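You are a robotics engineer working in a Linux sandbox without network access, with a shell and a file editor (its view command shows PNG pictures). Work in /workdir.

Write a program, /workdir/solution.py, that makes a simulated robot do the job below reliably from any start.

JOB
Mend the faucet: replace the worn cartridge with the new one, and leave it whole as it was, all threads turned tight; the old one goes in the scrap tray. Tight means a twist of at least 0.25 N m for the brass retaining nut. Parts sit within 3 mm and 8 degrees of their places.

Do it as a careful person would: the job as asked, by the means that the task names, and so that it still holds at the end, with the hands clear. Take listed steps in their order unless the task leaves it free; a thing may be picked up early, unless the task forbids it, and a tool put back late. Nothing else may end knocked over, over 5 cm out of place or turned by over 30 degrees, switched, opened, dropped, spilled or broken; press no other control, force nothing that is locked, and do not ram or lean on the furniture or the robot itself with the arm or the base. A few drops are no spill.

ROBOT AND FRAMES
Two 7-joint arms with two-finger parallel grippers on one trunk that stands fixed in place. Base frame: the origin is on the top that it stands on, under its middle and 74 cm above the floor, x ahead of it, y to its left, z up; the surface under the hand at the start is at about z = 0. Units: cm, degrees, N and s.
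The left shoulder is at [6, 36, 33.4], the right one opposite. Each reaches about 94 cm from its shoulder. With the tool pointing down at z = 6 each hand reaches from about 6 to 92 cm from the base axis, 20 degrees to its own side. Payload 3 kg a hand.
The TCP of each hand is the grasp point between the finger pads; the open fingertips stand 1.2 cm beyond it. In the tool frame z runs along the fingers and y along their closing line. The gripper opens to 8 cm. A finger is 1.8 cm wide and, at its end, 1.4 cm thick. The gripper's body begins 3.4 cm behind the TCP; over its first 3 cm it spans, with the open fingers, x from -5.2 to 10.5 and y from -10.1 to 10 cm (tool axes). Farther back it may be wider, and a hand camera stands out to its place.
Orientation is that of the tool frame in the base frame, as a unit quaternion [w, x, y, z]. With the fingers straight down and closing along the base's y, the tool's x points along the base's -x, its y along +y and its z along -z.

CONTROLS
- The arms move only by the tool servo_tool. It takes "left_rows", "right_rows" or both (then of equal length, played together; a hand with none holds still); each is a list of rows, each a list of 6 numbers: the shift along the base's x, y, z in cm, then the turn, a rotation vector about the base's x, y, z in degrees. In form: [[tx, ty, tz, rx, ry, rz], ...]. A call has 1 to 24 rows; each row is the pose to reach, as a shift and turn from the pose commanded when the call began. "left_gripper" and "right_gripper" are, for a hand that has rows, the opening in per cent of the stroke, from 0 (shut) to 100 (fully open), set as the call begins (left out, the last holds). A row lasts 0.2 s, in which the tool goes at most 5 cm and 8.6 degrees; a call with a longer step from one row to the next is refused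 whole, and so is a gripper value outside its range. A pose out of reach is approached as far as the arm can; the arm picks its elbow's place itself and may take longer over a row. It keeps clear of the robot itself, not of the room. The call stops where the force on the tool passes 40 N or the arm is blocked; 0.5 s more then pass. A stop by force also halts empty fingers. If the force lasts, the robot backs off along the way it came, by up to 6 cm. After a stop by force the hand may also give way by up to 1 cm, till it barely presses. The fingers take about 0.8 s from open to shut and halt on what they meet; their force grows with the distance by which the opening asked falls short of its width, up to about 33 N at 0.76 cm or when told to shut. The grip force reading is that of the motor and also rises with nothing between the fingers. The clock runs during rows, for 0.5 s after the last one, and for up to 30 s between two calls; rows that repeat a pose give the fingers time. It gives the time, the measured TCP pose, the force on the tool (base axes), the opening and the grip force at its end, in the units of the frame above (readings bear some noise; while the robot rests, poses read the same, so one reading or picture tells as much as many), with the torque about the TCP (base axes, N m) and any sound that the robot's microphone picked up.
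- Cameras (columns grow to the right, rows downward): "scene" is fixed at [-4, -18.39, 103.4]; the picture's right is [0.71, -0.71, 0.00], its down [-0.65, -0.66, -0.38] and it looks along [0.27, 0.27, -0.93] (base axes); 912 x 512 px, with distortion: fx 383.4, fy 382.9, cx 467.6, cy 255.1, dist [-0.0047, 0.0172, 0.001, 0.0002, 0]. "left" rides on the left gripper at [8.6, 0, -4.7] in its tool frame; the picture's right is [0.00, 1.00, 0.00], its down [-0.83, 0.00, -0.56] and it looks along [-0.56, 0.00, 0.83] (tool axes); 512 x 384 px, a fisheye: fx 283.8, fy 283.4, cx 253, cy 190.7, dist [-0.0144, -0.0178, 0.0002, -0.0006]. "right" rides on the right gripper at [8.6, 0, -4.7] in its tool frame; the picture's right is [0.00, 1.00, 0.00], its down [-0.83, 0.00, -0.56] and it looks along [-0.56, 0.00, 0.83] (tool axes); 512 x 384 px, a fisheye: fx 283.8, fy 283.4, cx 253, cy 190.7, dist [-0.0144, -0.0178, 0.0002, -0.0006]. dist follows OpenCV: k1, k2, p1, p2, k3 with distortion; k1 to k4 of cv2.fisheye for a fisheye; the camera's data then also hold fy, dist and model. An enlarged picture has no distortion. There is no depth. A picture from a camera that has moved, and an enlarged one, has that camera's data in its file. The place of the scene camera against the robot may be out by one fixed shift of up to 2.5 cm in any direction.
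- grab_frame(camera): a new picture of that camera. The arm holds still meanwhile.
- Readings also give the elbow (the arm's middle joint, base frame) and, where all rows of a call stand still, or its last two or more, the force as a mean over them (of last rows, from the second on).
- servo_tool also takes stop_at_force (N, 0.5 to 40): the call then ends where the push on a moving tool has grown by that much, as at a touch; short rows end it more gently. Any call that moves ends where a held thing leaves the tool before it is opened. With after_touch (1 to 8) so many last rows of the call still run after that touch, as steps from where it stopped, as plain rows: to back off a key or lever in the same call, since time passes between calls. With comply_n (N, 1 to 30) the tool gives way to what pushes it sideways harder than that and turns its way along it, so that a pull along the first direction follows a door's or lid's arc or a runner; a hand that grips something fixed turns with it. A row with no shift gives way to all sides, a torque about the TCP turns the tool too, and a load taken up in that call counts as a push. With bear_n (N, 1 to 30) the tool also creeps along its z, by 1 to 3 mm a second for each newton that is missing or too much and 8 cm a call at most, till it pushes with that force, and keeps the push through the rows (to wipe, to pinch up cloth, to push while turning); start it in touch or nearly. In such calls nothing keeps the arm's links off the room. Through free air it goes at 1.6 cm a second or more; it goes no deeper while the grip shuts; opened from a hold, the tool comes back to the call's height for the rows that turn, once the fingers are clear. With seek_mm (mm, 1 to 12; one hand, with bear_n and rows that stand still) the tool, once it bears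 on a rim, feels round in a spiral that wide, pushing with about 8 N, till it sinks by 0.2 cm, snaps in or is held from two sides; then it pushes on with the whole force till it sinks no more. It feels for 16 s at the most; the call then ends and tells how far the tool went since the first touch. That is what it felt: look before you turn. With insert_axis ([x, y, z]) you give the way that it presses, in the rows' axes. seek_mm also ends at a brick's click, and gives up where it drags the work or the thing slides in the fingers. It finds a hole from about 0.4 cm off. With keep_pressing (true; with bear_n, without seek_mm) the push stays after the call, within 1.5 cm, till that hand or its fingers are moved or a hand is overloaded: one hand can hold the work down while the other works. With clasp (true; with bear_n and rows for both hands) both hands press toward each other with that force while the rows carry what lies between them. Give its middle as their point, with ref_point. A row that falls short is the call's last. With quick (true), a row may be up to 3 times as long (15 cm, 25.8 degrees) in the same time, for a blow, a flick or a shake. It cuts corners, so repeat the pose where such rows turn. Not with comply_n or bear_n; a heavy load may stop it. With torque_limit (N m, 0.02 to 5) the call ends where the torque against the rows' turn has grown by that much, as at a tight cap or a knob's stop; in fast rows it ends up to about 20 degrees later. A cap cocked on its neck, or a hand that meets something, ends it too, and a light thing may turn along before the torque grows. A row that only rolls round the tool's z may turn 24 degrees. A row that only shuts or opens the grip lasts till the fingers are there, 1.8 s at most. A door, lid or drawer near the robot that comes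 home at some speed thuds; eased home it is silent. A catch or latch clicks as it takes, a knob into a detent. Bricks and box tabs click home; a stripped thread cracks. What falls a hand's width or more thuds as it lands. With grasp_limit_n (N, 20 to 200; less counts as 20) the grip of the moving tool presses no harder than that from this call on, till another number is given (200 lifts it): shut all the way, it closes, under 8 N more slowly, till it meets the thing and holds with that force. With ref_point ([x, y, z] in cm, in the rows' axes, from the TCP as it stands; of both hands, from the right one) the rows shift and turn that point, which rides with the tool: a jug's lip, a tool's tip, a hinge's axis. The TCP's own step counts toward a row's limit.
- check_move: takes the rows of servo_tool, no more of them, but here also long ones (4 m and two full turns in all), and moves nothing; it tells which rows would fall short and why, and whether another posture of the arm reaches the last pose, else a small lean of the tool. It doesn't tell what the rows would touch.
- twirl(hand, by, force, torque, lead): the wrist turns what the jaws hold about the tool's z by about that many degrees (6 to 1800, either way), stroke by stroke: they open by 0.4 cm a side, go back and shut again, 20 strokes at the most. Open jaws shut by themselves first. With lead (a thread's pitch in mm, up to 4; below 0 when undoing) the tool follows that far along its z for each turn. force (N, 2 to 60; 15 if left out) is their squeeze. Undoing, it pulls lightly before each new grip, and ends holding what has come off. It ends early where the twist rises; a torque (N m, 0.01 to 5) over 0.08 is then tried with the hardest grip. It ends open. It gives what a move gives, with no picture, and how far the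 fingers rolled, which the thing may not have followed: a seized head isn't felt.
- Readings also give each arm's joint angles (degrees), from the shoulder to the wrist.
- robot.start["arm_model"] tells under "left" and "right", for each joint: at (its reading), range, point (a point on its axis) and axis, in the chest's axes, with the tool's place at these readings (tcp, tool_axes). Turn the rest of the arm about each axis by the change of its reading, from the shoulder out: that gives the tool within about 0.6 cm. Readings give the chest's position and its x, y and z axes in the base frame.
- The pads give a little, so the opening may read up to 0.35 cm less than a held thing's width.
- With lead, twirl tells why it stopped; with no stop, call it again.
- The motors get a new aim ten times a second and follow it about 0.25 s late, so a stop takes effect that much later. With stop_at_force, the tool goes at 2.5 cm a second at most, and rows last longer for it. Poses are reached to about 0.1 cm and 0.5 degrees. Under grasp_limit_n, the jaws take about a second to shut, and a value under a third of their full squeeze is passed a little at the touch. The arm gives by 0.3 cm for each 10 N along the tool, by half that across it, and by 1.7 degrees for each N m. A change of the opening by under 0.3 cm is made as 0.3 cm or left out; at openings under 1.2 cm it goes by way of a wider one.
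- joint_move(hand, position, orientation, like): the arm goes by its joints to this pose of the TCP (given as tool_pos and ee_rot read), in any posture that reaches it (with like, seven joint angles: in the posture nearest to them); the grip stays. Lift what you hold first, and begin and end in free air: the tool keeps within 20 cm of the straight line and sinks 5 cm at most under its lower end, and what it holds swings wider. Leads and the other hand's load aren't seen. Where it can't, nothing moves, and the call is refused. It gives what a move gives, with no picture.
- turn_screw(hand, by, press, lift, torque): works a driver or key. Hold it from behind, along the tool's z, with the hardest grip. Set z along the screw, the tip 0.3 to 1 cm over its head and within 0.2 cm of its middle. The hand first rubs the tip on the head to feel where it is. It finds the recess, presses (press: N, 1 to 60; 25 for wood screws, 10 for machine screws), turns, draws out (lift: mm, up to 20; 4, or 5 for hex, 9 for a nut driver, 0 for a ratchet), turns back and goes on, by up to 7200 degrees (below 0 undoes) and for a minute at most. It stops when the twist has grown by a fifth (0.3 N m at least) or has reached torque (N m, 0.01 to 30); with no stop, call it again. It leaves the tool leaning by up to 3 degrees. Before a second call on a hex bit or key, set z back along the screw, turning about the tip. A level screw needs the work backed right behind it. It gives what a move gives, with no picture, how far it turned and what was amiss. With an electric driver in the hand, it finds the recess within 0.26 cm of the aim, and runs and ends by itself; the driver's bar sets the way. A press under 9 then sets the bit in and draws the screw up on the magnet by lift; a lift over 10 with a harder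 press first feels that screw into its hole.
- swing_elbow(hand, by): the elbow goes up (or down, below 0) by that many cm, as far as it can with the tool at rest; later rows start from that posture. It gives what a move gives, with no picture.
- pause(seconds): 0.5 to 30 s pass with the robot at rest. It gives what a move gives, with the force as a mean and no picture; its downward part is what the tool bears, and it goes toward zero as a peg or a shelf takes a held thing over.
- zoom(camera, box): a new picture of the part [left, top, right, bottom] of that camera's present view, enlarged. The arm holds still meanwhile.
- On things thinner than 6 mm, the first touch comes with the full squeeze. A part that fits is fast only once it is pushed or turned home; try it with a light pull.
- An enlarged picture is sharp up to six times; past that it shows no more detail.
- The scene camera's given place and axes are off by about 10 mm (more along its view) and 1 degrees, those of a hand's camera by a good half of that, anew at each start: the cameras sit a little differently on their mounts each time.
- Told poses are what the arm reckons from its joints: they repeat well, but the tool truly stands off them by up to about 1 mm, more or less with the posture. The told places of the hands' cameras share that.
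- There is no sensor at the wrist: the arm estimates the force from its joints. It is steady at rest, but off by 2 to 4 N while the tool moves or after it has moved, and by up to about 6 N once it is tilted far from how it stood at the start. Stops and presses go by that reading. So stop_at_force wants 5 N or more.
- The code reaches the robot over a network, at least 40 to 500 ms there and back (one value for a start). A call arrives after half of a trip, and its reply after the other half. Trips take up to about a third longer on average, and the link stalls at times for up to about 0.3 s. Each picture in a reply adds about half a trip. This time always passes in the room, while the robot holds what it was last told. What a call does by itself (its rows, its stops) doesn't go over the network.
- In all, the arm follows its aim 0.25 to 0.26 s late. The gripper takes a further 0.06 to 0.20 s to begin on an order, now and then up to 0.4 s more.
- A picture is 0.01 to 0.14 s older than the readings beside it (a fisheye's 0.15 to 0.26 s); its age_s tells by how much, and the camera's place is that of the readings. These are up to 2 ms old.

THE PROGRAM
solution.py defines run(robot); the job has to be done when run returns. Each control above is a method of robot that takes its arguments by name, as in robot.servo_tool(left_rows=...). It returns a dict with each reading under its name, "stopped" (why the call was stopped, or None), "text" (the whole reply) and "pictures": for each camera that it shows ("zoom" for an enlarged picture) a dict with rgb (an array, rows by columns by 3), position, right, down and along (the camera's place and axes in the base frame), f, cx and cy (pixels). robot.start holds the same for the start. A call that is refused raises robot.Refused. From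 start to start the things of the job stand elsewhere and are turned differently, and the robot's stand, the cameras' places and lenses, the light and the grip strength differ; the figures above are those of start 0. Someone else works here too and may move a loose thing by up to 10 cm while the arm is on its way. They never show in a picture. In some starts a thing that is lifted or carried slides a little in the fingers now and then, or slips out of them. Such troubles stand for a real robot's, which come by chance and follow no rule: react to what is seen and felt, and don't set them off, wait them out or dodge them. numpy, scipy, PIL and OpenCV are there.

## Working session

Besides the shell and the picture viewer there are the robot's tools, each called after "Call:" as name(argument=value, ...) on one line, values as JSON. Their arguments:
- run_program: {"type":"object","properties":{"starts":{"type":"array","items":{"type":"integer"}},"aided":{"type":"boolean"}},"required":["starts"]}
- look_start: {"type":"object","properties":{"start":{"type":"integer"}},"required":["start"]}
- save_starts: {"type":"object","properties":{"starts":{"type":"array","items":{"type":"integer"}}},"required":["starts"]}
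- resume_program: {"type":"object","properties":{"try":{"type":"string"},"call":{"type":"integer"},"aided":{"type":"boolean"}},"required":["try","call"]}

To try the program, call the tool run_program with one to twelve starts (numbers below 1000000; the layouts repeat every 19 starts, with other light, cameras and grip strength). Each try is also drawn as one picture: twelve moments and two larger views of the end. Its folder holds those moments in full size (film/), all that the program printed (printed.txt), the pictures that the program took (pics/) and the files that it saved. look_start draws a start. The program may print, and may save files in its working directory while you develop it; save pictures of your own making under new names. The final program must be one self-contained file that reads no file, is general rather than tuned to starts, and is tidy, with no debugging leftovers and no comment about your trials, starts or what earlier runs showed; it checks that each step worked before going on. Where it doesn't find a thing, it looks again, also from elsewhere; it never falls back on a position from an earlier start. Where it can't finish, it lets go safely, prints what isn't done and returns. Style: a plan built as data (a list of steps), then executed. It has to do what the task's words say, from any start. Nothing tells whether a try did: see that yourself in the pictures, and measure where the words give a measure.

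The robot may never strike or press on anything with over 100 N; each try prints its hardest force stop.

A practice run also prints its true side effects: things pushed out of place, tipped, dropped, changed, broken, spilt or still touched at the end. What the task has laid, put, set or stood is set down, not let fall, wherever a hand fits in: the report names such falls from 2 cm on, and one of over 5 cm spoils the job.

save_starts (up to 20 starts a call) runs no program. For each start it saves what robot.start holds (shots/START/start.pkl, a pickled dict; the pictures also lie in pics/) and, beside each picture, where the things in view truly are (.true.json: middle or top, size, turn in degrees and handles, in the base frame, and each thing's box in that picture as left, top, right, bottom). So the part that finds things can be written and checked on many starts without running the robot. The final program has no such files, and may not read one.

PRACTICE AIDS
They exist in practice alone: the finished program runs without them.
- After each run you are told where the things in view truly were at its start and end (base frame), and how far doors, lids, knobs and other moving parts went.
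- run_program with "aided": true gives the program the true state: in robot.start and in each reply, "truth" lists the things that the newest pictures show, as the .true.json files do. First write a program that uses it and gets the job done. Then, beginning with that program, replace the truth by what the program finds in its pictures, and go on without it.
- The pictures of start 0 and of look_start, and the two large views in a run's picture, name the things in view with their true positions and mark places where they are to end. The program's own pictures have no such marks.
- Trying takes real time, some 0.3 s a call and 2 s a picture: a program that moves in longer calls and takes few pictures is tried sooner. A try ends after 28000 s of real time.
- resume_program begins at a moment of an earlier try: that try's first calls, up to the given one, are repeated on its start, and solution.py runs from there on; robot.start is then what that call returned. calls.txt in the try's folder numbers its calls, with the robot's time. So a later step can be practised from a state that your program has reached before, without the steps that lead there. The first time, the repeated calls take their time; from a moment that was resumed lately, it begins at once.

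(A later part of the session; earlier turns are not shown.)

Call:
run_program(starts=[40,41,43,44,45,46,47,48,50,52,53,55], aided=true)

```text
start 40: the program ran to its end; ended at 2160 s after 1092 calls; force stops 2, the hardest at 40 N; side effects: none; picture: runs/037_start40/film.png
truly, at the start (base frame, cm): cartridge middle [11.5, -4.5, 3.4], turned -166.0 degrees; faucet lever middle [19.2, -5.0, 14.8], turned -90.0 degrees; trim dome middle [22.5, -5.0, 11.9], turned -90.0 degrees; scrap tray top [22.5, 15.0, 0.4], turned -90.0 degrees; leaflet middle [49.7, -0.4, 13.3], turned -93.0 degrees
truly, at the end (base frame, cm): cartridge middle [11.5, -4.5, 3.4], turned -166.0 degrees; pressure ring middle [49.9, 29.7, 0.5], turned 1.0 degrees; faucet lever middle [36.7, -35.1, 1.1], turned -91.0 degrees; brass retaining nut middle [40.1, 29.8, 1.3], turned 179.0 degrees; trim dome middle [19.9, -22.7, 1.6], turned 90.0 degrees; worn cartridge middle [22.1, -7.0, 12.0], turned -59.0 degrees; scrap tray top [22.5, 15.0, 0.4], turned -90.0 degrees
put the worn cartridge in the tray: the worn cartridge slipped out of the fingers
put the worn cartridge in the tray: the left arm was stopped on its way
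put the worn cartridge in the tray: the worn cartridge is nowhere to be seen
put the worn cartridge in the tray: the worn cartridge is nowhere to be seen
put the worn cartridge in the tray: the left arm was stopped on its way
Not done: put the worn cartridge in the tray; put in the new cartridge; put on the ring; put on the nut; tighten the nut; snap on the dome; put on the lever; take the hands away

start 41: the program ran to its end; ended at 2250 s after 1187 calls; force stops 0; side effects: none; picture: runs/037_start41/film.png
truly, at the start (base frame, cm): cartridge middle [18.7, -14.3, 3.4], turned -109.0 degrees; faucet lever middle [19.2, 0.0, 14.8], turned -90.0 degrees; trim dome middle [22.5, 0.0, 11.9], turned -90.0 degrees; scrap tray top [22.5, 20.0, 0.4], turned -90.0 degrees; leaflet middle [50.2, 6.5, 13.3], turned -102.0 degrees
truly, at the end (base frame, cm): cartridge middle [18.7, -14.3, 3.4], turned -109.0 degrees; pressure ring middle [37.4, 29.9, 0.5], turned -90.0 degrees; faucet lever middle [26.8, -35.0, 1.1], turned -91.0 degrees; brass retaining nut middle [35.0, 20.0, 1.3], turned 136.0 degrees; trim dome middle [42.5, -30.1, 1.6], turned -90.0 degrees; worn cartridge middle [24.4, -0.6, 12.2], turned -100.0 degrees; scrap tray top [22.5, 20.0, 0.4], turned -90.0 degrees
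put the worn cartridge in the tray: the worn cartridge slipped out of the fingers
put the worn cartridge in the tray: the worn cartridge is nowhere to be seen
put the worn cartridge in the tray: the worn cartridge is nowhere to be seen
put the worn cartridge in the tray: the worn cartridge is nowhere to be seen
put the worn cartridge in the tray: the worn cartridge is nowhere to be seen
Not done: put the worn cartridge in the tray; put in the new cartridge; put on the ring; put on the nut; tighten the nut; snap on the dome; put on the lever; take the hands away

start 43: the program ran to its end; ended at 1067 s after 645 calls; force stops 1, the hardest at 49 N; side effects: none; picture: runs/037_start43/film.png
truly, at the start (base frame, cm): cartridge middle [14.3, -17.8, 3.4], turned -100.0 degrees; faucet lever middle [19.2, 0.0, 14.8], turned -90.0 degrees; trim dome middle [22.5, 0.0, 11.9], turned -90.0 degrees; scrap tray top [22.5, 20.0, 0.4], turned -90.0 degrees; leaflet middle [51.3, 12.8, 13.3], turned -81.0 degrees
truly, at the end (base frame, cm): cartridge middle [22.3, 0.1, 11.9], turned -88.0 degrees; faucet lever middle [19.2, 0.0, 14.8], turned -88.0 degrees; trim dome middle [22.5, 0.0, 11.9], turned -97.0 degrees; worn cartridge middle [22.4, 19.9, 3.8], turned -88.0 degrees; scrap tray top [22.5, 20.0, 0.4], turned -90.0 degrees
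put the worn cartridge in the tray: the worn cartridge slipped out of the fingers
put the worn cartridge in the tray: the left arm was stopped on its way
put on the ring: the ring slipped out of the fingers
snap on the dome: the dome slipped out of the fingers
The faucet is mended.

start 44: the program ran to its end; ended at 381 s after 188 calls; force stops 0; side effects: none; picture: runs/037_start44/film.png
truly, at the start (base frame, cm): cartridge middle [12.6, -16.7, 3.4], turned 4.0 degrees; faucet lever middle [19.2, 10.0, 14.8], turned -90.0 degrees; trim dome middle [22.5, 10.0, 11.9], turned -90.0 degrees; scrap tray top [22.5, 30.0, 0.4], turned -90.0 degrees; leaflet middle [46.7, 14.4, 13.3], turned -105.0 degrees
truly, at the end (base frame, cm): cartridge middle [12.6, -16.7, 3.4], turned 4.0 degrees; pressure ring middle [22.6, 10.0, 11.6], turned -89.0 degrees; faucet lever middle [34.2, -22.4, 1.1], turned -91.0 degrees; brass retaining nut middle [22.9, 10.0, 12.0], turned 90.0 degrees; trim dome middle [47.5, -24.9, 1.6], turned -88.0 degrees; worn cartridge middle [22.4, 10.0, 11.9], turned -91.0 degrees; scrap tray top [22.5, 30.0, 0.4], turned -90.0 degrees; leaflet middle [46.7, 14.4, 13.3], turned -105.0 degrees; scrap tray middle [22.5, 30.0, 1.5], turned -90.0 degrees
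unscrew the nut: the nut slipped out of the fingers
unscrew the nut: the right arm finds no way back
unscrew the nut: the right arm finds no way back
unscrew the nut: the right arm finds no way back
unscrew the nut: the right arm finds no way back
take the hands away: the right arm finds no way back
take the hands away: the right arm finds no way back
take the hands away: the right arm finds no way back
take the hands away: the right arm finds no way back
take the hands away: the right arm finds no way back
Not done: unscrew the nut; take off the ring; put the worn cartridge in the tray; put in the new cartridge; put on the ring; put on the nut; tighten the nut; snap on the dome; put on the lever; take the hands away

start 45: the program ran to its end; ended at 2116 s after 1380 calls; force stops 0; side effects: none; picture: runs/037_start45/film.png
truly, at the start (base frame, cm): cartridge middle [14.9, -16.8, 3.4], turned -95.0 degrees; faucet lever middle [19.2, 0.0, 14.8], turned -90.0 degrees; trim dome middle [22.5, 0.0, 11.9], turned -90.0 degrees; scrap tray top [22.5, 20.0, 0.4], turned -90.0 degrees; leaflet middle [49.1, -0.7, 13.3], turned -81.0 degrees; scrap tray middle [22.5, 20.0, 1.5], turned -90.0 degrees
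truly, at the end (base frame, cm): cartridge middle [14.9, -16.8, 3.4], turned -95.0 degrees; pressure ring middle [40.1, 29.8, 0.5], turned -39.0 degrees; faucet lever middle [4.9, -15.1, 1.1], turned 177.0 degrees; brass retaining nut middle [40.1, -35.0, 1.3], turned -90.0 degrees; trim dome middle [30.1, -35.1, 1.6], turned -90.0 degrees; worn cartridge middle [23.6, 0.1, 13.2], turned -99.0 degrees; scrap tray top [22.5, 20.0, 0.4], turned -90.0 degrees
take off the lever: the lever slipped out of the fingers
take off the ring: the ring slipped out of the fingers
take off the ring: the ring isn't where it was
take off the ring: the ring isn't where it was
put the worn cartridge in the tray: the worn cartridge slipped out of the fingers
put the worn cartridge in the tray: the worn cartridge is nowhere to be seen
put the worn cartridge in the tray: the worn cartridge is nowhere to be seen
put the worn cartridge in the tray: the worn cartridge is nowhere to be seen
put the worn cartridge in the tray: the worn cartridge is nowhere to be seen
Not done: put the worn cartridge in the tray; put in the new cartridge; put on the ring; put on the nut; tighten the nut; snap on the dome; put on the lever; take the hands away

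start 46: the simulator could not run this start; take another

start 47: the program ran to its end; ended at 434 s after 273 calls; force stops 0; side effects: none; picture: runs/037_start47/film.png
truly, at the start (base frame, cm): cartridge middle [15.3, -16.5, 3.4], turned 137.0 degrees; faucet lever middle [19.2, 0.0, 14.8], turned -90.0 degrees; trim dome middle [22.5, 0.0, 11.9], turned -90.0 degrees; scrap tray top [22.5, 20.0, 0.4], turned -90.0 degrees; leaflet middle [47.3, 18.6, 13.3], turned -96.0 degrees; scrap tray middle [22.5, 20.0, 1.5], turned -90.0 degrees
truly, at the end (base frame, cm): cartridge middle [15.3, -16.5, 3.4], turned 137.0 degrees; pressure ring middle [22.5, -0.3, 13.0], turned -72.0 degrees; faucet lever middle [41.7, -17.4, 1.1], turned -91.0 degrees; brass retaining nut middle [29.9, -35.0, 1.3], turned 90.0 degrees; trim dome middle [44.9, -27.5, 1.6], turned -91.0 degrees; worn cartridge middle [22.3, 0.0, 11.9], turned -89.0 degrees; scrap tray top [22.5, 20.0, 0.4], turned -90.0 degrees
take off the ring: the ring slipped out of the fingers
take off the ring: the ring isn't where it was
take off the ring: the ring isn't where it was
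take off the ring: the ring isn't where it was
take off the ring: the ring isn't where it was
Not done: take off the ring; put the worn cartridge in the tray; put in the new cartridge; put on the ring; put on the nut; tighten the nut; snap on the dome; put on the lever; take the hands away

start 48: the program ran to its end; ended at 1028 s after 582 calls; force stops 0; side effects: none; picture: runs/037_start48/film.png
truly, at the start (base frame, cm): cartridge middle [24.8, -20.9, 3.4], turned 142.0 degrees; faucet lever middle [19.2, 0.0, 14.8], turned -90.0 degrees; trim dome middle [22.5, 0.0, 11.9], turned -90.0 degrees; scrap tray top [22.5, 20.0, 0.4], turned -90.0 degrees; leaflet middle [46.6, -3.0, 13.3], turned -85.0 degrees
truly, at the end (base frame, cm): cartridge middle [22.3, 0.0, 11.9], turned -91.0 degrees; faucet lever middle [19.2, 0.0, 14.8], turned -91.0 degrees; trim dome middle [22.5, 0.0, 11.9], turned -94.0 degrees; worn cartridge middle [22.3, 19.8, 3.8], turned -101.0 degrees; scrap tray top [22.5, 20.0, 0.4], turned -90.0 degrees
take off the lever: the lever slipped out of the fingers
take off the dome: the dome slipped out of the fingers
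take off the dome: the left arm was stopped on its way
put the worn cartridge in the tray: the worn cartridge slipped out of the fingers
put in the new cartridge: the new cartridge slipped out of the fingers
The faucet is mended.

start 50: the program ran to its end; ended at 1482 s after 613 calls; force stops 0; side effects: none; picture: runs/037_start50/film.png
truly, at the start (base frame, cm): cartridge middle [12.7, -12.1, 3.4], turned 134.0 degrees; faucet lever middle [19.2, -10.0, 14.8], turned -90.0 degrees; trim dome middle [22.5, -10.0, 11.9], turned -90.0 degrees; scrap tray top [22.5, 10.0, 0.4], turned -90.0 degrees; leaflet middle [55.4, 9.6, 13.3], turned -97.0 degrees
truly, at the end (base frame, cm): cartridge middle [22.2, -10.0, 11.9], turned -88.0 degrees; faucet lever middle [11.7, -10.8, 1.1], turned -45.0 degrees; trim dome middle [22.5, -10.0, 11.9], turned -89.0 degrees; worn cartridge middle [22.6, 10.1, 3.8], turned -90.0 degrees; scrap tray top [22.5, 10.0, 0.4], turned -90.0 degrees
take off the lever: the lever slipped out of the fingers
put the worn cartridge in the tray: the worn cartridge slipped out of the fingers
put on the lever: no hand can move the lever
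put on the lever: no hand can move the lever
put on the lever: no hand can move the lever
put on the lever: no hand can move the lever
put on the lever: no hand can move the lever
Not done: put on the lever; take the hands away

start 52: the program ran to its end; ended at 1747 s after 1127 calls; force stops 1, the hardest at 40 N; side effects: none; picture: runs/037_start52/film.png
truly, at the start (base frame, cm): cartridge middle [28.2, 4.3, 3.4], turned 136.0 degrees; faucet lever middle [14.2, 5.0, 14.8], turned -90.0 degrees; trim dome middle [17.5, 5.0, 11.9], turned -90.0 degrees; scrap tray top [17.5, 25.0, 0.4], turned -90.0 degrees; leaflet middle [48.0, 24.8, 13.3], turned -98.0 degrees
truly, at the end (base frame, cm): cartridge middle [17.3, 5.0, 11.9], turned -91.0 degrees; faucet lever middle [-8.2, -11.3, 1.1], turned -69.0 degrees; brass retaining nut middle [17.5, 5.0, 11.2], turned -153.0 degrees; trim dome middle [40.5, -8.7, 1.6], turned -12.0 degrees; worn cartridge middle [17.4, 23.4, 3.8], turned -92.0 degrees; scrap tray top [17.5, 25.0, 0.4], turned -90.0 degrees
take off the lever: the lever slipped out of the fingers
put in the new cartridge: the new cartridge slipped out of the fingers
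snap on the dome: the dome slipped out of the fingers
snap on the dome: the dome isn't in its seat
snap on the dome: the dome isn't where it was
snap on the dome: the dome isn't in its seat
snap on the dome: the dome isn't in its seat
Not done: snap on the dome; put on the lever; take the hands away

start 53: the simulator could not run this start; take another

start 55: the program ran to its end; ended at 2082 s after 1257 calls; force stops 0; side effects: none; picture: runs/037_start55/film.png
truly, at the start (base frame, cm): cartridge middle [33.9, -5.3, 3.4], turned 109.0 degrees; faucet lever middle [19.2, -10.0, 14.8], turned -90.0 degrees; trim dome middle [22.5, -10.0, 11.9], turned -90.0 degrees; scrap tray top [22.5, 10.0, 0.4], turned -90.0 degrees; leaflet middle [54.0, -6.3, 13.3], turned -106.0 degrees
truly, at the end (base frame, cm): cartridge middle [33.9, -5.3, 3.4], turned 109.0 degrees; pressure ring middle [37.3, 10.1, 0.5], turned -90.0 degrees; faucet lever middle [1.3, -9.6, 1.1], turned -93.0 degrees; brass retaining nut middle [47.4, 30.0, 1.3], turned 135.0 degrees; trim dome middle [37.4, 27.6, 1.6], turned -93.0 degrees; worn cartridge middle [21.8, -11.9, 11.9], turned -44.0 degrees; scrap tray top [22.5, 10.0, 0.4], turned -90.0 degrees
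take off the lever: the lever slipped out of the fingers
take off the dome: the dome slipped out of the fingers
take off the dome: the left arm was stopped on its way
put the worn cartridge in the tray: the worn cartridge slipped out of the fingers
put the worn cartridge in the tray: the worn cartridge is nowhere to be seen
put the worn cartridge in the tray: the worn cartridge is nowhere to be seen
put the worn cartridge in the tray: the worn cartridge is nowhere to be seen
put the worn cartridge in the tray: the worn cartridge is nowhere to be seen
Not done: put the worn cartridge in the tray; put in the new cartridge; put on the ring; put on the nut; tighten the nut; snap on the dome; put on the lever; take the hands away
```

```bash
cd /workdir; ls; wc -l src/*; ls runs | tail -15; cat lg.sh; cat x_drop.py; cat build.sh
```

```text
allmock.sh
an1.py
an2.py
an3.py
build.sh
bundle.py
col.py
debug.py
dev.py
e.py
e1.py
e2.py
e3.py
e4.py
e5.py
ed.py
kin.py
lg.sh
m0.txt
m1.txt
meas.py
meas2.py
mock.out
mock.py
pics
resume.py
runs
s0.txt
s1.txt
sheet.py
shots
show.py
solution.py
src
src_v1
start0
stop.py
t1.py
t_back.py
t_map.py
t_probe.py
t_probe2.py
t_probe3.py
t_probe4.py
t_survey.py
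t_why.py
v
x1.py
x2.py
x3.py
x_drop.py
x_probe.py
xlib.py
   15 src/a_head.py
  211 src/b_geom.py
  195 src/c_vision.py
  121 src/d_things.py
  244 src/e_arm.py
  123 src/f_routes.py
  205 src/g_eyes.py
  137 src/h_grasps.py
  333 src/i_job.py
 1584 total
036_start12
036_start13
036_start6
037_start40
037_start41
037_start43
037_start44
037_start45
037_start46
037_start47
037_start48
037_start50
037_start52
037_start53
037_start55
#!/bin/sh
# lg.sh RUN_start : condensed log
grep -v " j[0-9][0-9][0-9] " /workdir/runs/$1*/log.txt | sed -e "s/the force on the tool changed by as much as was asked.*/TOUCH/; s/\['stops so far[^]]*\]//; s/, 'stops so far[^]]*//; s/servo_tool/servo/; s/the commanded pose.* \[/[/" | cut -c1-${2:-200}


import random as _random
_rnd = _random.Random(); _drops = []
_leave = Job.leave
def _leave2(self):
    arm = self.arm; fresh = arm.held and arm.exit is not None and arm.exit.p[2] > arm.pose.p[2] + 1 and _picking
    _leave(self)
    if fresh and len(_drops) < 3 and arm.held not in _drops and _rnd.random() < {"new cartridge": .7, "worn cartridge": .45, "lever": .3}.get(arm.held, .15):
        _drops.append(arm.held); _log("  TEST DROP", arm.held)
        arm.move([Pose(arm.pose.p + [_rnd.uniform(-.5, .5), _rnd.uniform(-.5, .5), 0], arm.pose.R @ turn(ry=_rnd.choice([0, 8, -8])))])
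        held, arm.held = arm.held, None; arm.open(min(8, arm.gripped + 1.2)); arm.held = held; arm.open(0)
Job.leave = _leave2
_picking = []
_pick = Job.pick
def _pick2(self, name, transfer):
    _picking.append(1)
    try: return _pick(self, name, transfer)
    finally: _picking.clear()
Job.pick = _pick2
#!/bin/sh
# build.sh [d [extra.py]] : d adds the debug suffix
cd /workdir; cat src/[a-z]_*.py > solution.py
if [ "$1" = d ]; then cat debug.py >> solution.py; [ -n "$2" ] && cat "$2" >> solution.py; fi
python3 -c "import solution"; wc -l solution.py
```

```bash
cd /workdir; cat src/a_head.py src/b_geom.py src/c_vision.py
```

```text
"""Replace the faucet's worn cartridge.

The parts are known by their shapes. The hand cameras are calibrated on the dots of the lever, every part is
found and measured in their pictures before it is gripped and again in the fingers, and every move is
checked against a model of the room and by the robot's own reach test.
"""
import re
from collections import namedtuple
from functools import lru_cache
from itertools import islice, product

import cv2
import numpy as np
from scipy.optimize import least_squares
from scipy.spatial.transform import Rotation


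# ---------------------------------------------------------------- poses and shapes (cm, degrees)

UP = np.array([0.0, 0.0, 1.0])


def vec(*values):
    return np.array(values, float)


def unit(v):
    return v / np.maximum(np.linalg.norm(v, axis=-1, keepdims=True), 1e-9)


def turn(rx=0.0, ry=0.0, rz=0.0):
    return Rotation.from_rotvec([rx, ry, rz], degrees=True).as_matrix()


def turn_of(matrix):
    return Rotation.from_matrix(matrix).as_rotvec(degrees=True)


def bearing(v):
    return float(np.degrees(np.arctan2(v[1], v[0])))


def wrap(angle, period=360.0):
    return (angle + period / 2) % period - period / 2


class Pose:
    """A rigid placement: the place p and the matrix R of the axes."""

    def __init__(self, p=(0, 0, 0), R=None):
        self.p = np.array(p, float)
        self.R = np.eye(3) if R is None else np.array(R, float)

    def __mul__(self, other):
        return Pose(self(other.p), self.R @ other.R)

    def __call__(self, points):
        return np.asarray(points, float) @ self.R.T + self.p

    def local(self, points):
        return (np.asarray(points, float) - self.p) @ self.R

    def inverse(self):
        return Pose(-self.p @ self.R, self.R.T)

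    def moved(self, shift):
        return Pose(self.p + shift, self.R)

    @property
    def yaw(self):
        return bearing(self.R[:, 0])

    @property
    def lean(self):
        return float(np.degrees(np.arccos(np.clip(self.R[2, 2], -1, 1))))


def spread(a, b, pitch):
    """Points at about the given pitch on the line from a to b, and the line's direction at each."""
    count = max(1, int(np.linalg.norm(b - a) / pitch))
    share = (np.arange(count)[:, None] + 0.5) / count
    return a + share * (b - a), np.tile(unit(b - a), (count, 1))


def joined(pairs):
    return tuple(np.concatenate(column) for column in zip(*pairs))


class Lathe:
    """A body turned about the z axis of its frame, round or with flat sides.

    The section is the polygon of its (radius, z) corners, given anticlockwise.
    """

    def __init__(self, *section, sides=0, frame=None):
        self.corners = np.array(section, float)
        self.runs = np.roll(self.corners, -1, axis=0) - self.corners
        self.outward = unit(self.runs)[:, ::-1] * [1, -1]
        self.surface = 2 * self.corners[:, 0] + self.runs[:, 0] > 0
        self.sides, self.frame = sides, frame or Pose()

    def gap(self, points):
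        """About how far the points lie outside of it (below 0: inside)."""
        q = self.frame.local(points)
        r, z = np.hypot(q[..., 0], q[..., 1]), q[..., 2]
        if self.sides:
            half = np.pi / self.sides
            r = r * np.cos(np.arctan2(q[..., 1], q[..., 0]) % (2 * half) - half) / np.cos(half)
        nearest, inside = np.full(r.shape, np.inf), np.zeros(r.shape, bool)
        for (r0, z0), (dr, dz) in zip(self.corners[self.surface], self.runs[self.surface]):
            share = np.clip(((r - r0) * dr + (z - z0) * dz) / (dr * dr + dz * dz), 0, 1)
            nearest = np.minimum(nearest, (r - r0 - share * dr) ** 2 + (z - z0 - share * dz) ** 2)
            if dz:
                inside ^= ((z0 > z) != (z0 + dz > z)) & (r < r0 + (z - z0) * dr / dz)
        return np.where(inside, -1, 1) * np.sqrt(nearest)

    def rim(self, radius, z, pitch):
        a = np.linspace(0, 2 * np.pi, self.sides or max(8, int(2 * np.pi * radius / pitch)), endpoint=False)
        points = np.c_[radius * np.cos(a), radius * np.sin(a), np.full(len(a), z)]
        if self.sides:
            return joined(spread(c, d, pitch) for c, d in zip(points, np.roll(points, -1, axis=0)))
        return points, np.c_[-np.sin(a), np.cos(a), 0 * a]

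    def edges(self, eye, pitch):
        """Points and directions of its sharp rims and of its outline as seen from the eye."""
        eye, found = self.frame.local(eye), []
        away = np.hypot(eye[0], eye[1])
        for i, ((r, z), (dr, dz)) in enumerate(zip(self.corners, self.runs)):
            if r:
                points, along = self.rim(r, z, pitch)
                sight = np.c_[points[:, :2] @ eye[:2] / r - r, eye[2] - points[:, 2]]
                before, after = self.outward[i - 1], self.outward[i]
                keep = (before @ after < 0.6) | ((sight @ before > 0) != (sight @ after > 0))
                found.append((points[keep], along[keep]))
            level = r + dr * (eye[2] - z) / dz if self.surface[i] and dz > 0 else np.inf
            for side in (-1, 1) if abs(level) < away else ():
                a = np.arctan2(eye[1], eye[0]) + side * np.arccos(level / away)
                if self.sides:
                    a = np.round(a * self.sides / (2 * np.pi)) * 2 * np.pi / self.sides
                out = vec(np.cos(a), np.sin(a), 0)
                found.append(spread(r * out + z * UP, (r + dr) * out + (z + dz) * UP, pitch))
        points, along = joined(found)
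        return self.frame(points), along @ self.frame.R.T

    def skin(self, pitch):
        """Points all over its surface."""
        rims = [self.rim(max(r, 0.01), z, pitch)[0] for corner, run in zip(self.corners[self.surface], self.runs[self.surface])
                for r, z in np.linspace(corner, corner + run, 2 + int(np.linalg.norm(run) / pitch))[:-1]]
        return self.frame(np.concatenate(rims))


def tube(z0, z1, radius, bore=0.0, **more):
    return Lathe((bore, z0), (radius, z0), (radius, z1), (bore, z1), **more)


def rod(a, b, radius):
    across = np.cross(UP, unit(b - a))
    tip = np.degrees(np.arccos(unit(b - a)[2]))
    return tube(0, np.linalg.norm(b - a), radius, frame=Pose(a, turn(*unit(across) * tip)))


class Box:
    """A block between two corners, in a frame of its own."""

    def __init__(self, low, high, frame=None):
        low, high = vec(*low), vec(*high)
        self.half = abs(high - low) / 2
        self.frame = (frame or Pose()) * Pose((low + high) / 2)

    def gap(self, points):
        d = abs(self.frame.local(points)) - self.half
        return np.linalg.norm(np.maximum(d, 0), axis=-1) + np.minimum(d.max(axis=-1), 0)

    def edges(self, eye, pitch):
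        found = []
        for axis, s, t in product(range(3), (-1, 1), (-1, 1)):
            ends = [self.frame(np.roll([e, s, t], axis) * self.half) for e in (-1, 1)]
            found.append(spread(*ends, pitch))
        return joined(found)

    def skin(self, pitch):
        grid = np.array(list(product(*(np.linspace(-h, h, 2 + int(2 * h / pitch)) for h in self.half))))
        return self.frame(grid[np.isclose(abs(grid), self.half).any(axis=1)])


class Shape:
    """Pieces that make up one rigid thing; its skin is a cloud of points on them."""

    def __init__(self, *pieces, pitch=0.6):
        self.pieces = pieces
        self.skin = np.concatenate([piece.skin(pitch) for piece in pieces])
        self.low, self.high = self.skin.min(axis=0), self.skin.max(axis=0)


Solid = namedtuple("Solid", "shape pose")


def gap_to(solids, points, limit=5.0):
    """The distance of each point from the nearest of the solids, up to the limit."""
    gaps = np.full(np.shape(points)[:-1], float(limit))
    for shape, pose in solids:
        q = pose.local(points)
        near = ((q > shape.low - limit) & (q < shape.high + limit)).all(axis=-1)
        if near.any():
            gaps[near] = np.min([gaps[near]] + [piece.gap(q[near]) for piece in shape.pieces], axis=0)
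    return gaps


def in_sight(points, eye, solids):
    """Which of the points none of the solids hides from the eye."""
    centre, seen = points.mean(axis=0), np.ones(len(points), bool)
    radius = np.linalg.norm(points - centre, axis=1).max() + 1
    steps = np.r_[np.arange(0.06, 0.7, 0.08), np.arange(0.7, 6, 0.25), np.arange(6, np.linalg.norm(eye - centre), 0.8)]
    core = centre + unit(eye - centre) * steps[:, None]
    for solid in solids:
        near = steps[gap_to([solid], core, radius) < radius]
        if len(near) and seen.any():
            rays = points[seen, None] + unit(eye - points[seen])[:, None] * near[:, None]
            seen[seen] = (gap_to([solid], rays, 0.05) > -0.015).all(axis=1)
    return seen


def grid(span, step):
    """The points of a square grid about the origin, as rows of x, y and 0."""
    line = np.arange(-round(span / step), round(span / step) + 1) * step
    return np.stack([*np.meshgrid(line, line), np.zeros((len(line), len(line)))], axis=-1).reshape(-1, 3)


# ---------------------------------------------------------------- pictures

def camera_of(picture):
    return Pose(picture["position"], np.c_[picture["right"], picture["down"], picture["along"]])


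class View:
    """A picture with its camera; mount is the camera's true pose in the frame of its told one."""

    def __init__(self, picture, mount=None, grey=(0, 0), fingers=()):
        self.picture, self.told = picture, camera_of(picture)
        self.pose = self.told * (mount or Pose())
        self.rgb = np.asarray(picture["rgb"])
        self.size = vec(self.rgb.shape[1], self.rgb.shape[0])
        self.f = vec(picture["f"], picture.get("fy", picture["f"]))
        self.centre = vec(picture["cx"], picture["cy"])
        self.fisheye = picture.get("model") == "fisheye"
        self.dist = picture.get("dist")
        self.grey, self.fingers = vec(*grey), list(fingers)
        self.tones, self.grains = {}, {}

    def bend(self, angle):
        return angle * np.polyval([*self.dist[::-1], 1], angle * angle)

    def project(self, points):
        c = self.pose.local(points)
        if self.fisheye:
            off = np.maximum(np.hypot(c[..., 0], c[..., 1]), 1e-9)
            scale = self.bend(np.minimum(np.arctan2(off, c[..., 2]), 1.5)) / off
        else:
            scale = 1 / np.maximum(c[..., 2], 1e-3)
        return c[..., :2] * scale[..., None] * self.f + self.centre

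    def cast(self, pixels, z):
        """The points at height z that the pixels show."""
        d = (np.asarray(pixels, float) - self.centre) / self.f
        if self.fisheye:
            off = np.maximum(np.linalg.norm(d, axis=-1, keepdims=True), 1e-9)
            angles = np.linspace(0, 1.4, 141)
            d = d * np.tan(np.interp(off, self.bend(angles), angles)) / off
        rays = np.concatenate([d, np.ones_like(d[..., :1])], axis=-1) @ self.pose.R.T
        return self.pose.p + rays * (z - self.pose.p[2]) / np.minimum(rays[..., 2:], -0.05)

    def shows(self, pixels, margin=4):
        off = abs(pixels - (self.size - 1) / 2)
        inside = (off[..., 0] < self.size[0] / 2 - margin) & (off[..., 1] < self.size[1] / 2 - margin)
        return inside & (np.hypot(off[..., 0], off[..., 1]) < 280) if self.fisheye else inside

    def scale(self, point):
        """Pixels per cm at that point."""
        c = self.pose.local(point)
        return self.f[0] / max(np.linalg.norm(c) if self.fisheye else c[2], 1.0)

    def tone(self, blur):
        """The smoothed picture on a logarithmic scale, on which shade leaves the contrasts as they are."""
        if blur not in self.tones:
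            self.tones[blur] = np.log(cv2.GaussianBlur(self.rgb.astype(np.float32), (0, 0), blur) + 25)
        return self.tones[blur]

    def chroma(self):
        tone = self.tone(1.0)
        return tone[..., ::2] - tone[..., 1:2] - self.grey

    def tinted(self, colour):
        """Where the picture has that colour."""
        chroma = self.chroma()
        share = chroma @ unit(vec(*colour))
        return (share > 0.4 * np.hypot(*colour)) & (share > 0.87 * np.linalg.norm(chroma, axis=-1))

    def grain(self, blur):
        """The edges at that coarseness: strength up to 1, with their direction as the doubled angle."""
        if blur not in self.grains:
            down, across = np.gradient(self.tone(blur) * blur, axis=(0, 1))
            doubled = np.stack([(across ** 2 - down ** 2).sum(axis=-1), 2 * (across * down).sum(axis=-1)], axis=-1)
            self.grains[blur] = doubled / (np.linalg.norm(doubled, axis=-1, keepdims=True) + 0.035 ** 2)
        return self.grains[blur]


def sample(image, pixels):
    """The image's values at the pixels, which come as rows by columns by 2."""
    return cv2.remap(image, pixels.astype(np.float32), None, cv2.INTER_LINEAR, borderMode=cv2.BORDER_REPLICATE)


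def outline(solid, view, pitch, others=()):
    """The edges of the solid that the view's camera sees: points and directions in the base frame."""
    shape, pose = solid
    points, along = joined(piece.edges(pose.local(view.pose.p), pitch) for piece in shape.pieces)
    seen = in_sight(pose(points), view.pose.p, [solid, *others])
    return pose(points[seen]), along[seen] @ pose.R.T


def edge_normals(view, points, along):
    pixels = view.project(points)
    tangent = unit(view.project(points + 0.02 * along) - pixels)
    return pixels, np.stack([-tangent[..., 1], tangent[..., 0]], axis=-1)


def find_edges(view, pixels, normals, reach):
    """How far along its normal the picture's edge lies from each pixel, and how clear it is, up to 1."""
    offsets = np.arange(-np.ceil(reach) - 2, np.ceil(reach) + 3)
    tangents = normals[:, ::-1] * [1, -1]
    line = pixels[:, None] + offsets[:, None] * normals[:, None]
    lines = [sample(view.tone(1.0), line + side * tangents[:, None]) for side in (-3, -1.5, 0, 1.5, 3)]
    profile = sum(lines) / len(lines)
    slope = np.linalg.norm(profile[:, 2:] - profile[:, :-2], axis=-1) / 2
    aslant = np.linalg.norm(lines[3] - lines[1], axis=-1)[:, 2:-2] / 3
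    left, mid, right = slope[:, :-2], slope[:, 1:-1], slope[:, 2:]
    clear = np.where((mid >= left) & (mid > right), np.maximum(mid - aslant, 0), 0)
    merit = np.minimum(clear, 0.04 + 0.2 * clear) * np.exp(-0.5 * (offsets[2:-2] / reach) ** 2)
    best = np.argmax(merit, axis=1)[:, None]
    left, mid, right, clear = (np.take_along_axis(a, best, 1)[:, 0] for a in (left, mid, right, clear))
    nudge = np.clip(0.5 * (left - right) / np.minimum(left - 2 * mid + right, -1e-9), -0.5, 0.5)
    return offsets[2:-2][best[:, 0]] + nudge, np.clip((clear - 0.005) / 0.02, 0, 1)


def rate(views, solid, shifts, step, others=()):
    """How well the edges in the views agree with those of the solid, at each of the shifts."""
    total, counted, due = np.zeros(len(shifts)), np.zeros(len(shifts)), 0
    for view in views:
        points, along = outline(solid, view, 2.5 * step, others)
        if len(points):
            normals = edge_normals(view, points, along)[1]
            doubled = np.c_[normals[:, 0] ** 2 - normals[:, 1] ** 2, 2 * normals[:, 0] * normals[:, 1]]
            pixels = view.project(points + shifts[:, None])
            blur = max(1.0, np.round(0.4 * step * view.scale(points[0])))
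            shown = view.shows(pixels)
            total += (np.einsum("spk,pk->sp", sample(view.grain(blur), pixels), doubled) * shown).sum(axis=1)
            counted += shown.sum(axis=1)
            due = max(due, 0.8 * len(points))
    return total / np.maximum(counted, max(due, 1))


def search(views, shape, bundles, step, others=(), keep=4):
    """The likeliest poses of the shape; each bundle is a pose with the shifts from it that are to be tried."""
    found = []
    for pose, shifts in bundles:
        ratings = rate(views, Solid(shape, pose), shifts, step, others)
        found.append((ratings.max(), pose.moved(shifts[ratings.argmax()])))
    return [pose for _, pose in sorted(found, key=lambda item: -item[0])[:keep]]


Match = namedtuple("Match", "pose support")


def fit(views, solid, doubt, others=(), reach=0.3, axes=None):
    """Lay the solid's edges onto those in the views; support is the share of them that the views bear out.

    Doubt is how far its pose may be off: in cm along and in degrees about each of the axes.
    """
    shape, guess = solid
    axes = np.eye(3) if axes is None else axes
    pivot = guess((shape.low + shape.high) / 2 * [0, 0, 1])
    pitch = np.linalg.norm(shape.high - shape.low) / 50

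    def motion(change):
        rotation = turn(*(axes @ change[3:]))
        return Pose(pivot + axes @ change[:3] - rotation @ pivot, rotation)

    change, support = np.zeros(6), 0.0
    nudges = [motion(row) for row in np.eye(6) * 0.01]
    for window in reach * np.array([1, 0.7, 0.5, 0.35, 0.25, 0.18, 0.15]):
        slopes, misses, weights, backing = [], [], [], []
        for view in views:
            points, along = outline(Solid(shape, motion(change) * guess), view, pitch, [*others, *view.fingers])
            shown = view.shows(view.project(points))
            if shown.any():
                points, scale = points[shown], view.scale(pivot)
                pixels, normals = edge_normals(view, points, along[shown])
                width = max(2.5, window * scale)
                miss, clear = find_edges(view, pixels, normals, width)
                slopes.append(np.stack([((view.project(nudge(points)) - pixels) * normals).sum(axis=1)
                                        for nudge in nudges], axis=1) / (0.01 * scale))
                misses.append(miss / scale)
                weights.append(clear / (1 + (2.5 * miss / width) ** 2) / np.hypot(0.04, 2 / scale) ** 2)
                backing.append(clear * (abs(miss) < max(1.5, 0.2 * reach * scale)))
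        if sum(map(len, misses)) < 12:
            return Match(guess, 0.0)
        slopes, misses, weights, backing = map(np.concatenate, (slopes, misses, weights, backing))
        prior = np.diag(1 / np.square(doubt))
        change += np.linalg.solve(slopes.T * weights @ slopes + prior, slopes.T @ (weights * misses) - prior @ change)
        support = backing.sum() / (len(backing) + 5)
    return Match(motion(change) * guess, support)


def colour_share(views, solid, colour, others=()):
    """The share of the solid's first piece that has that colour, as far as the views show it."""
    hits = []
    for view in views:
        points = solid.pose(solid.shape.pieces[0].skin(np.ptp(solid.shape.skin[:, 1]) / 20))
        pixels = view.project(points[in_sight(points, view.pose.p, [solid, *others, *view.fingers])])
        columns, rows = np.round(pixels[view.shows(pixels)]).astype(int).T
        hits.extend(view.tinted(colour)[rows, columns])
    return np.mean(hits) if hits else 0.0
```

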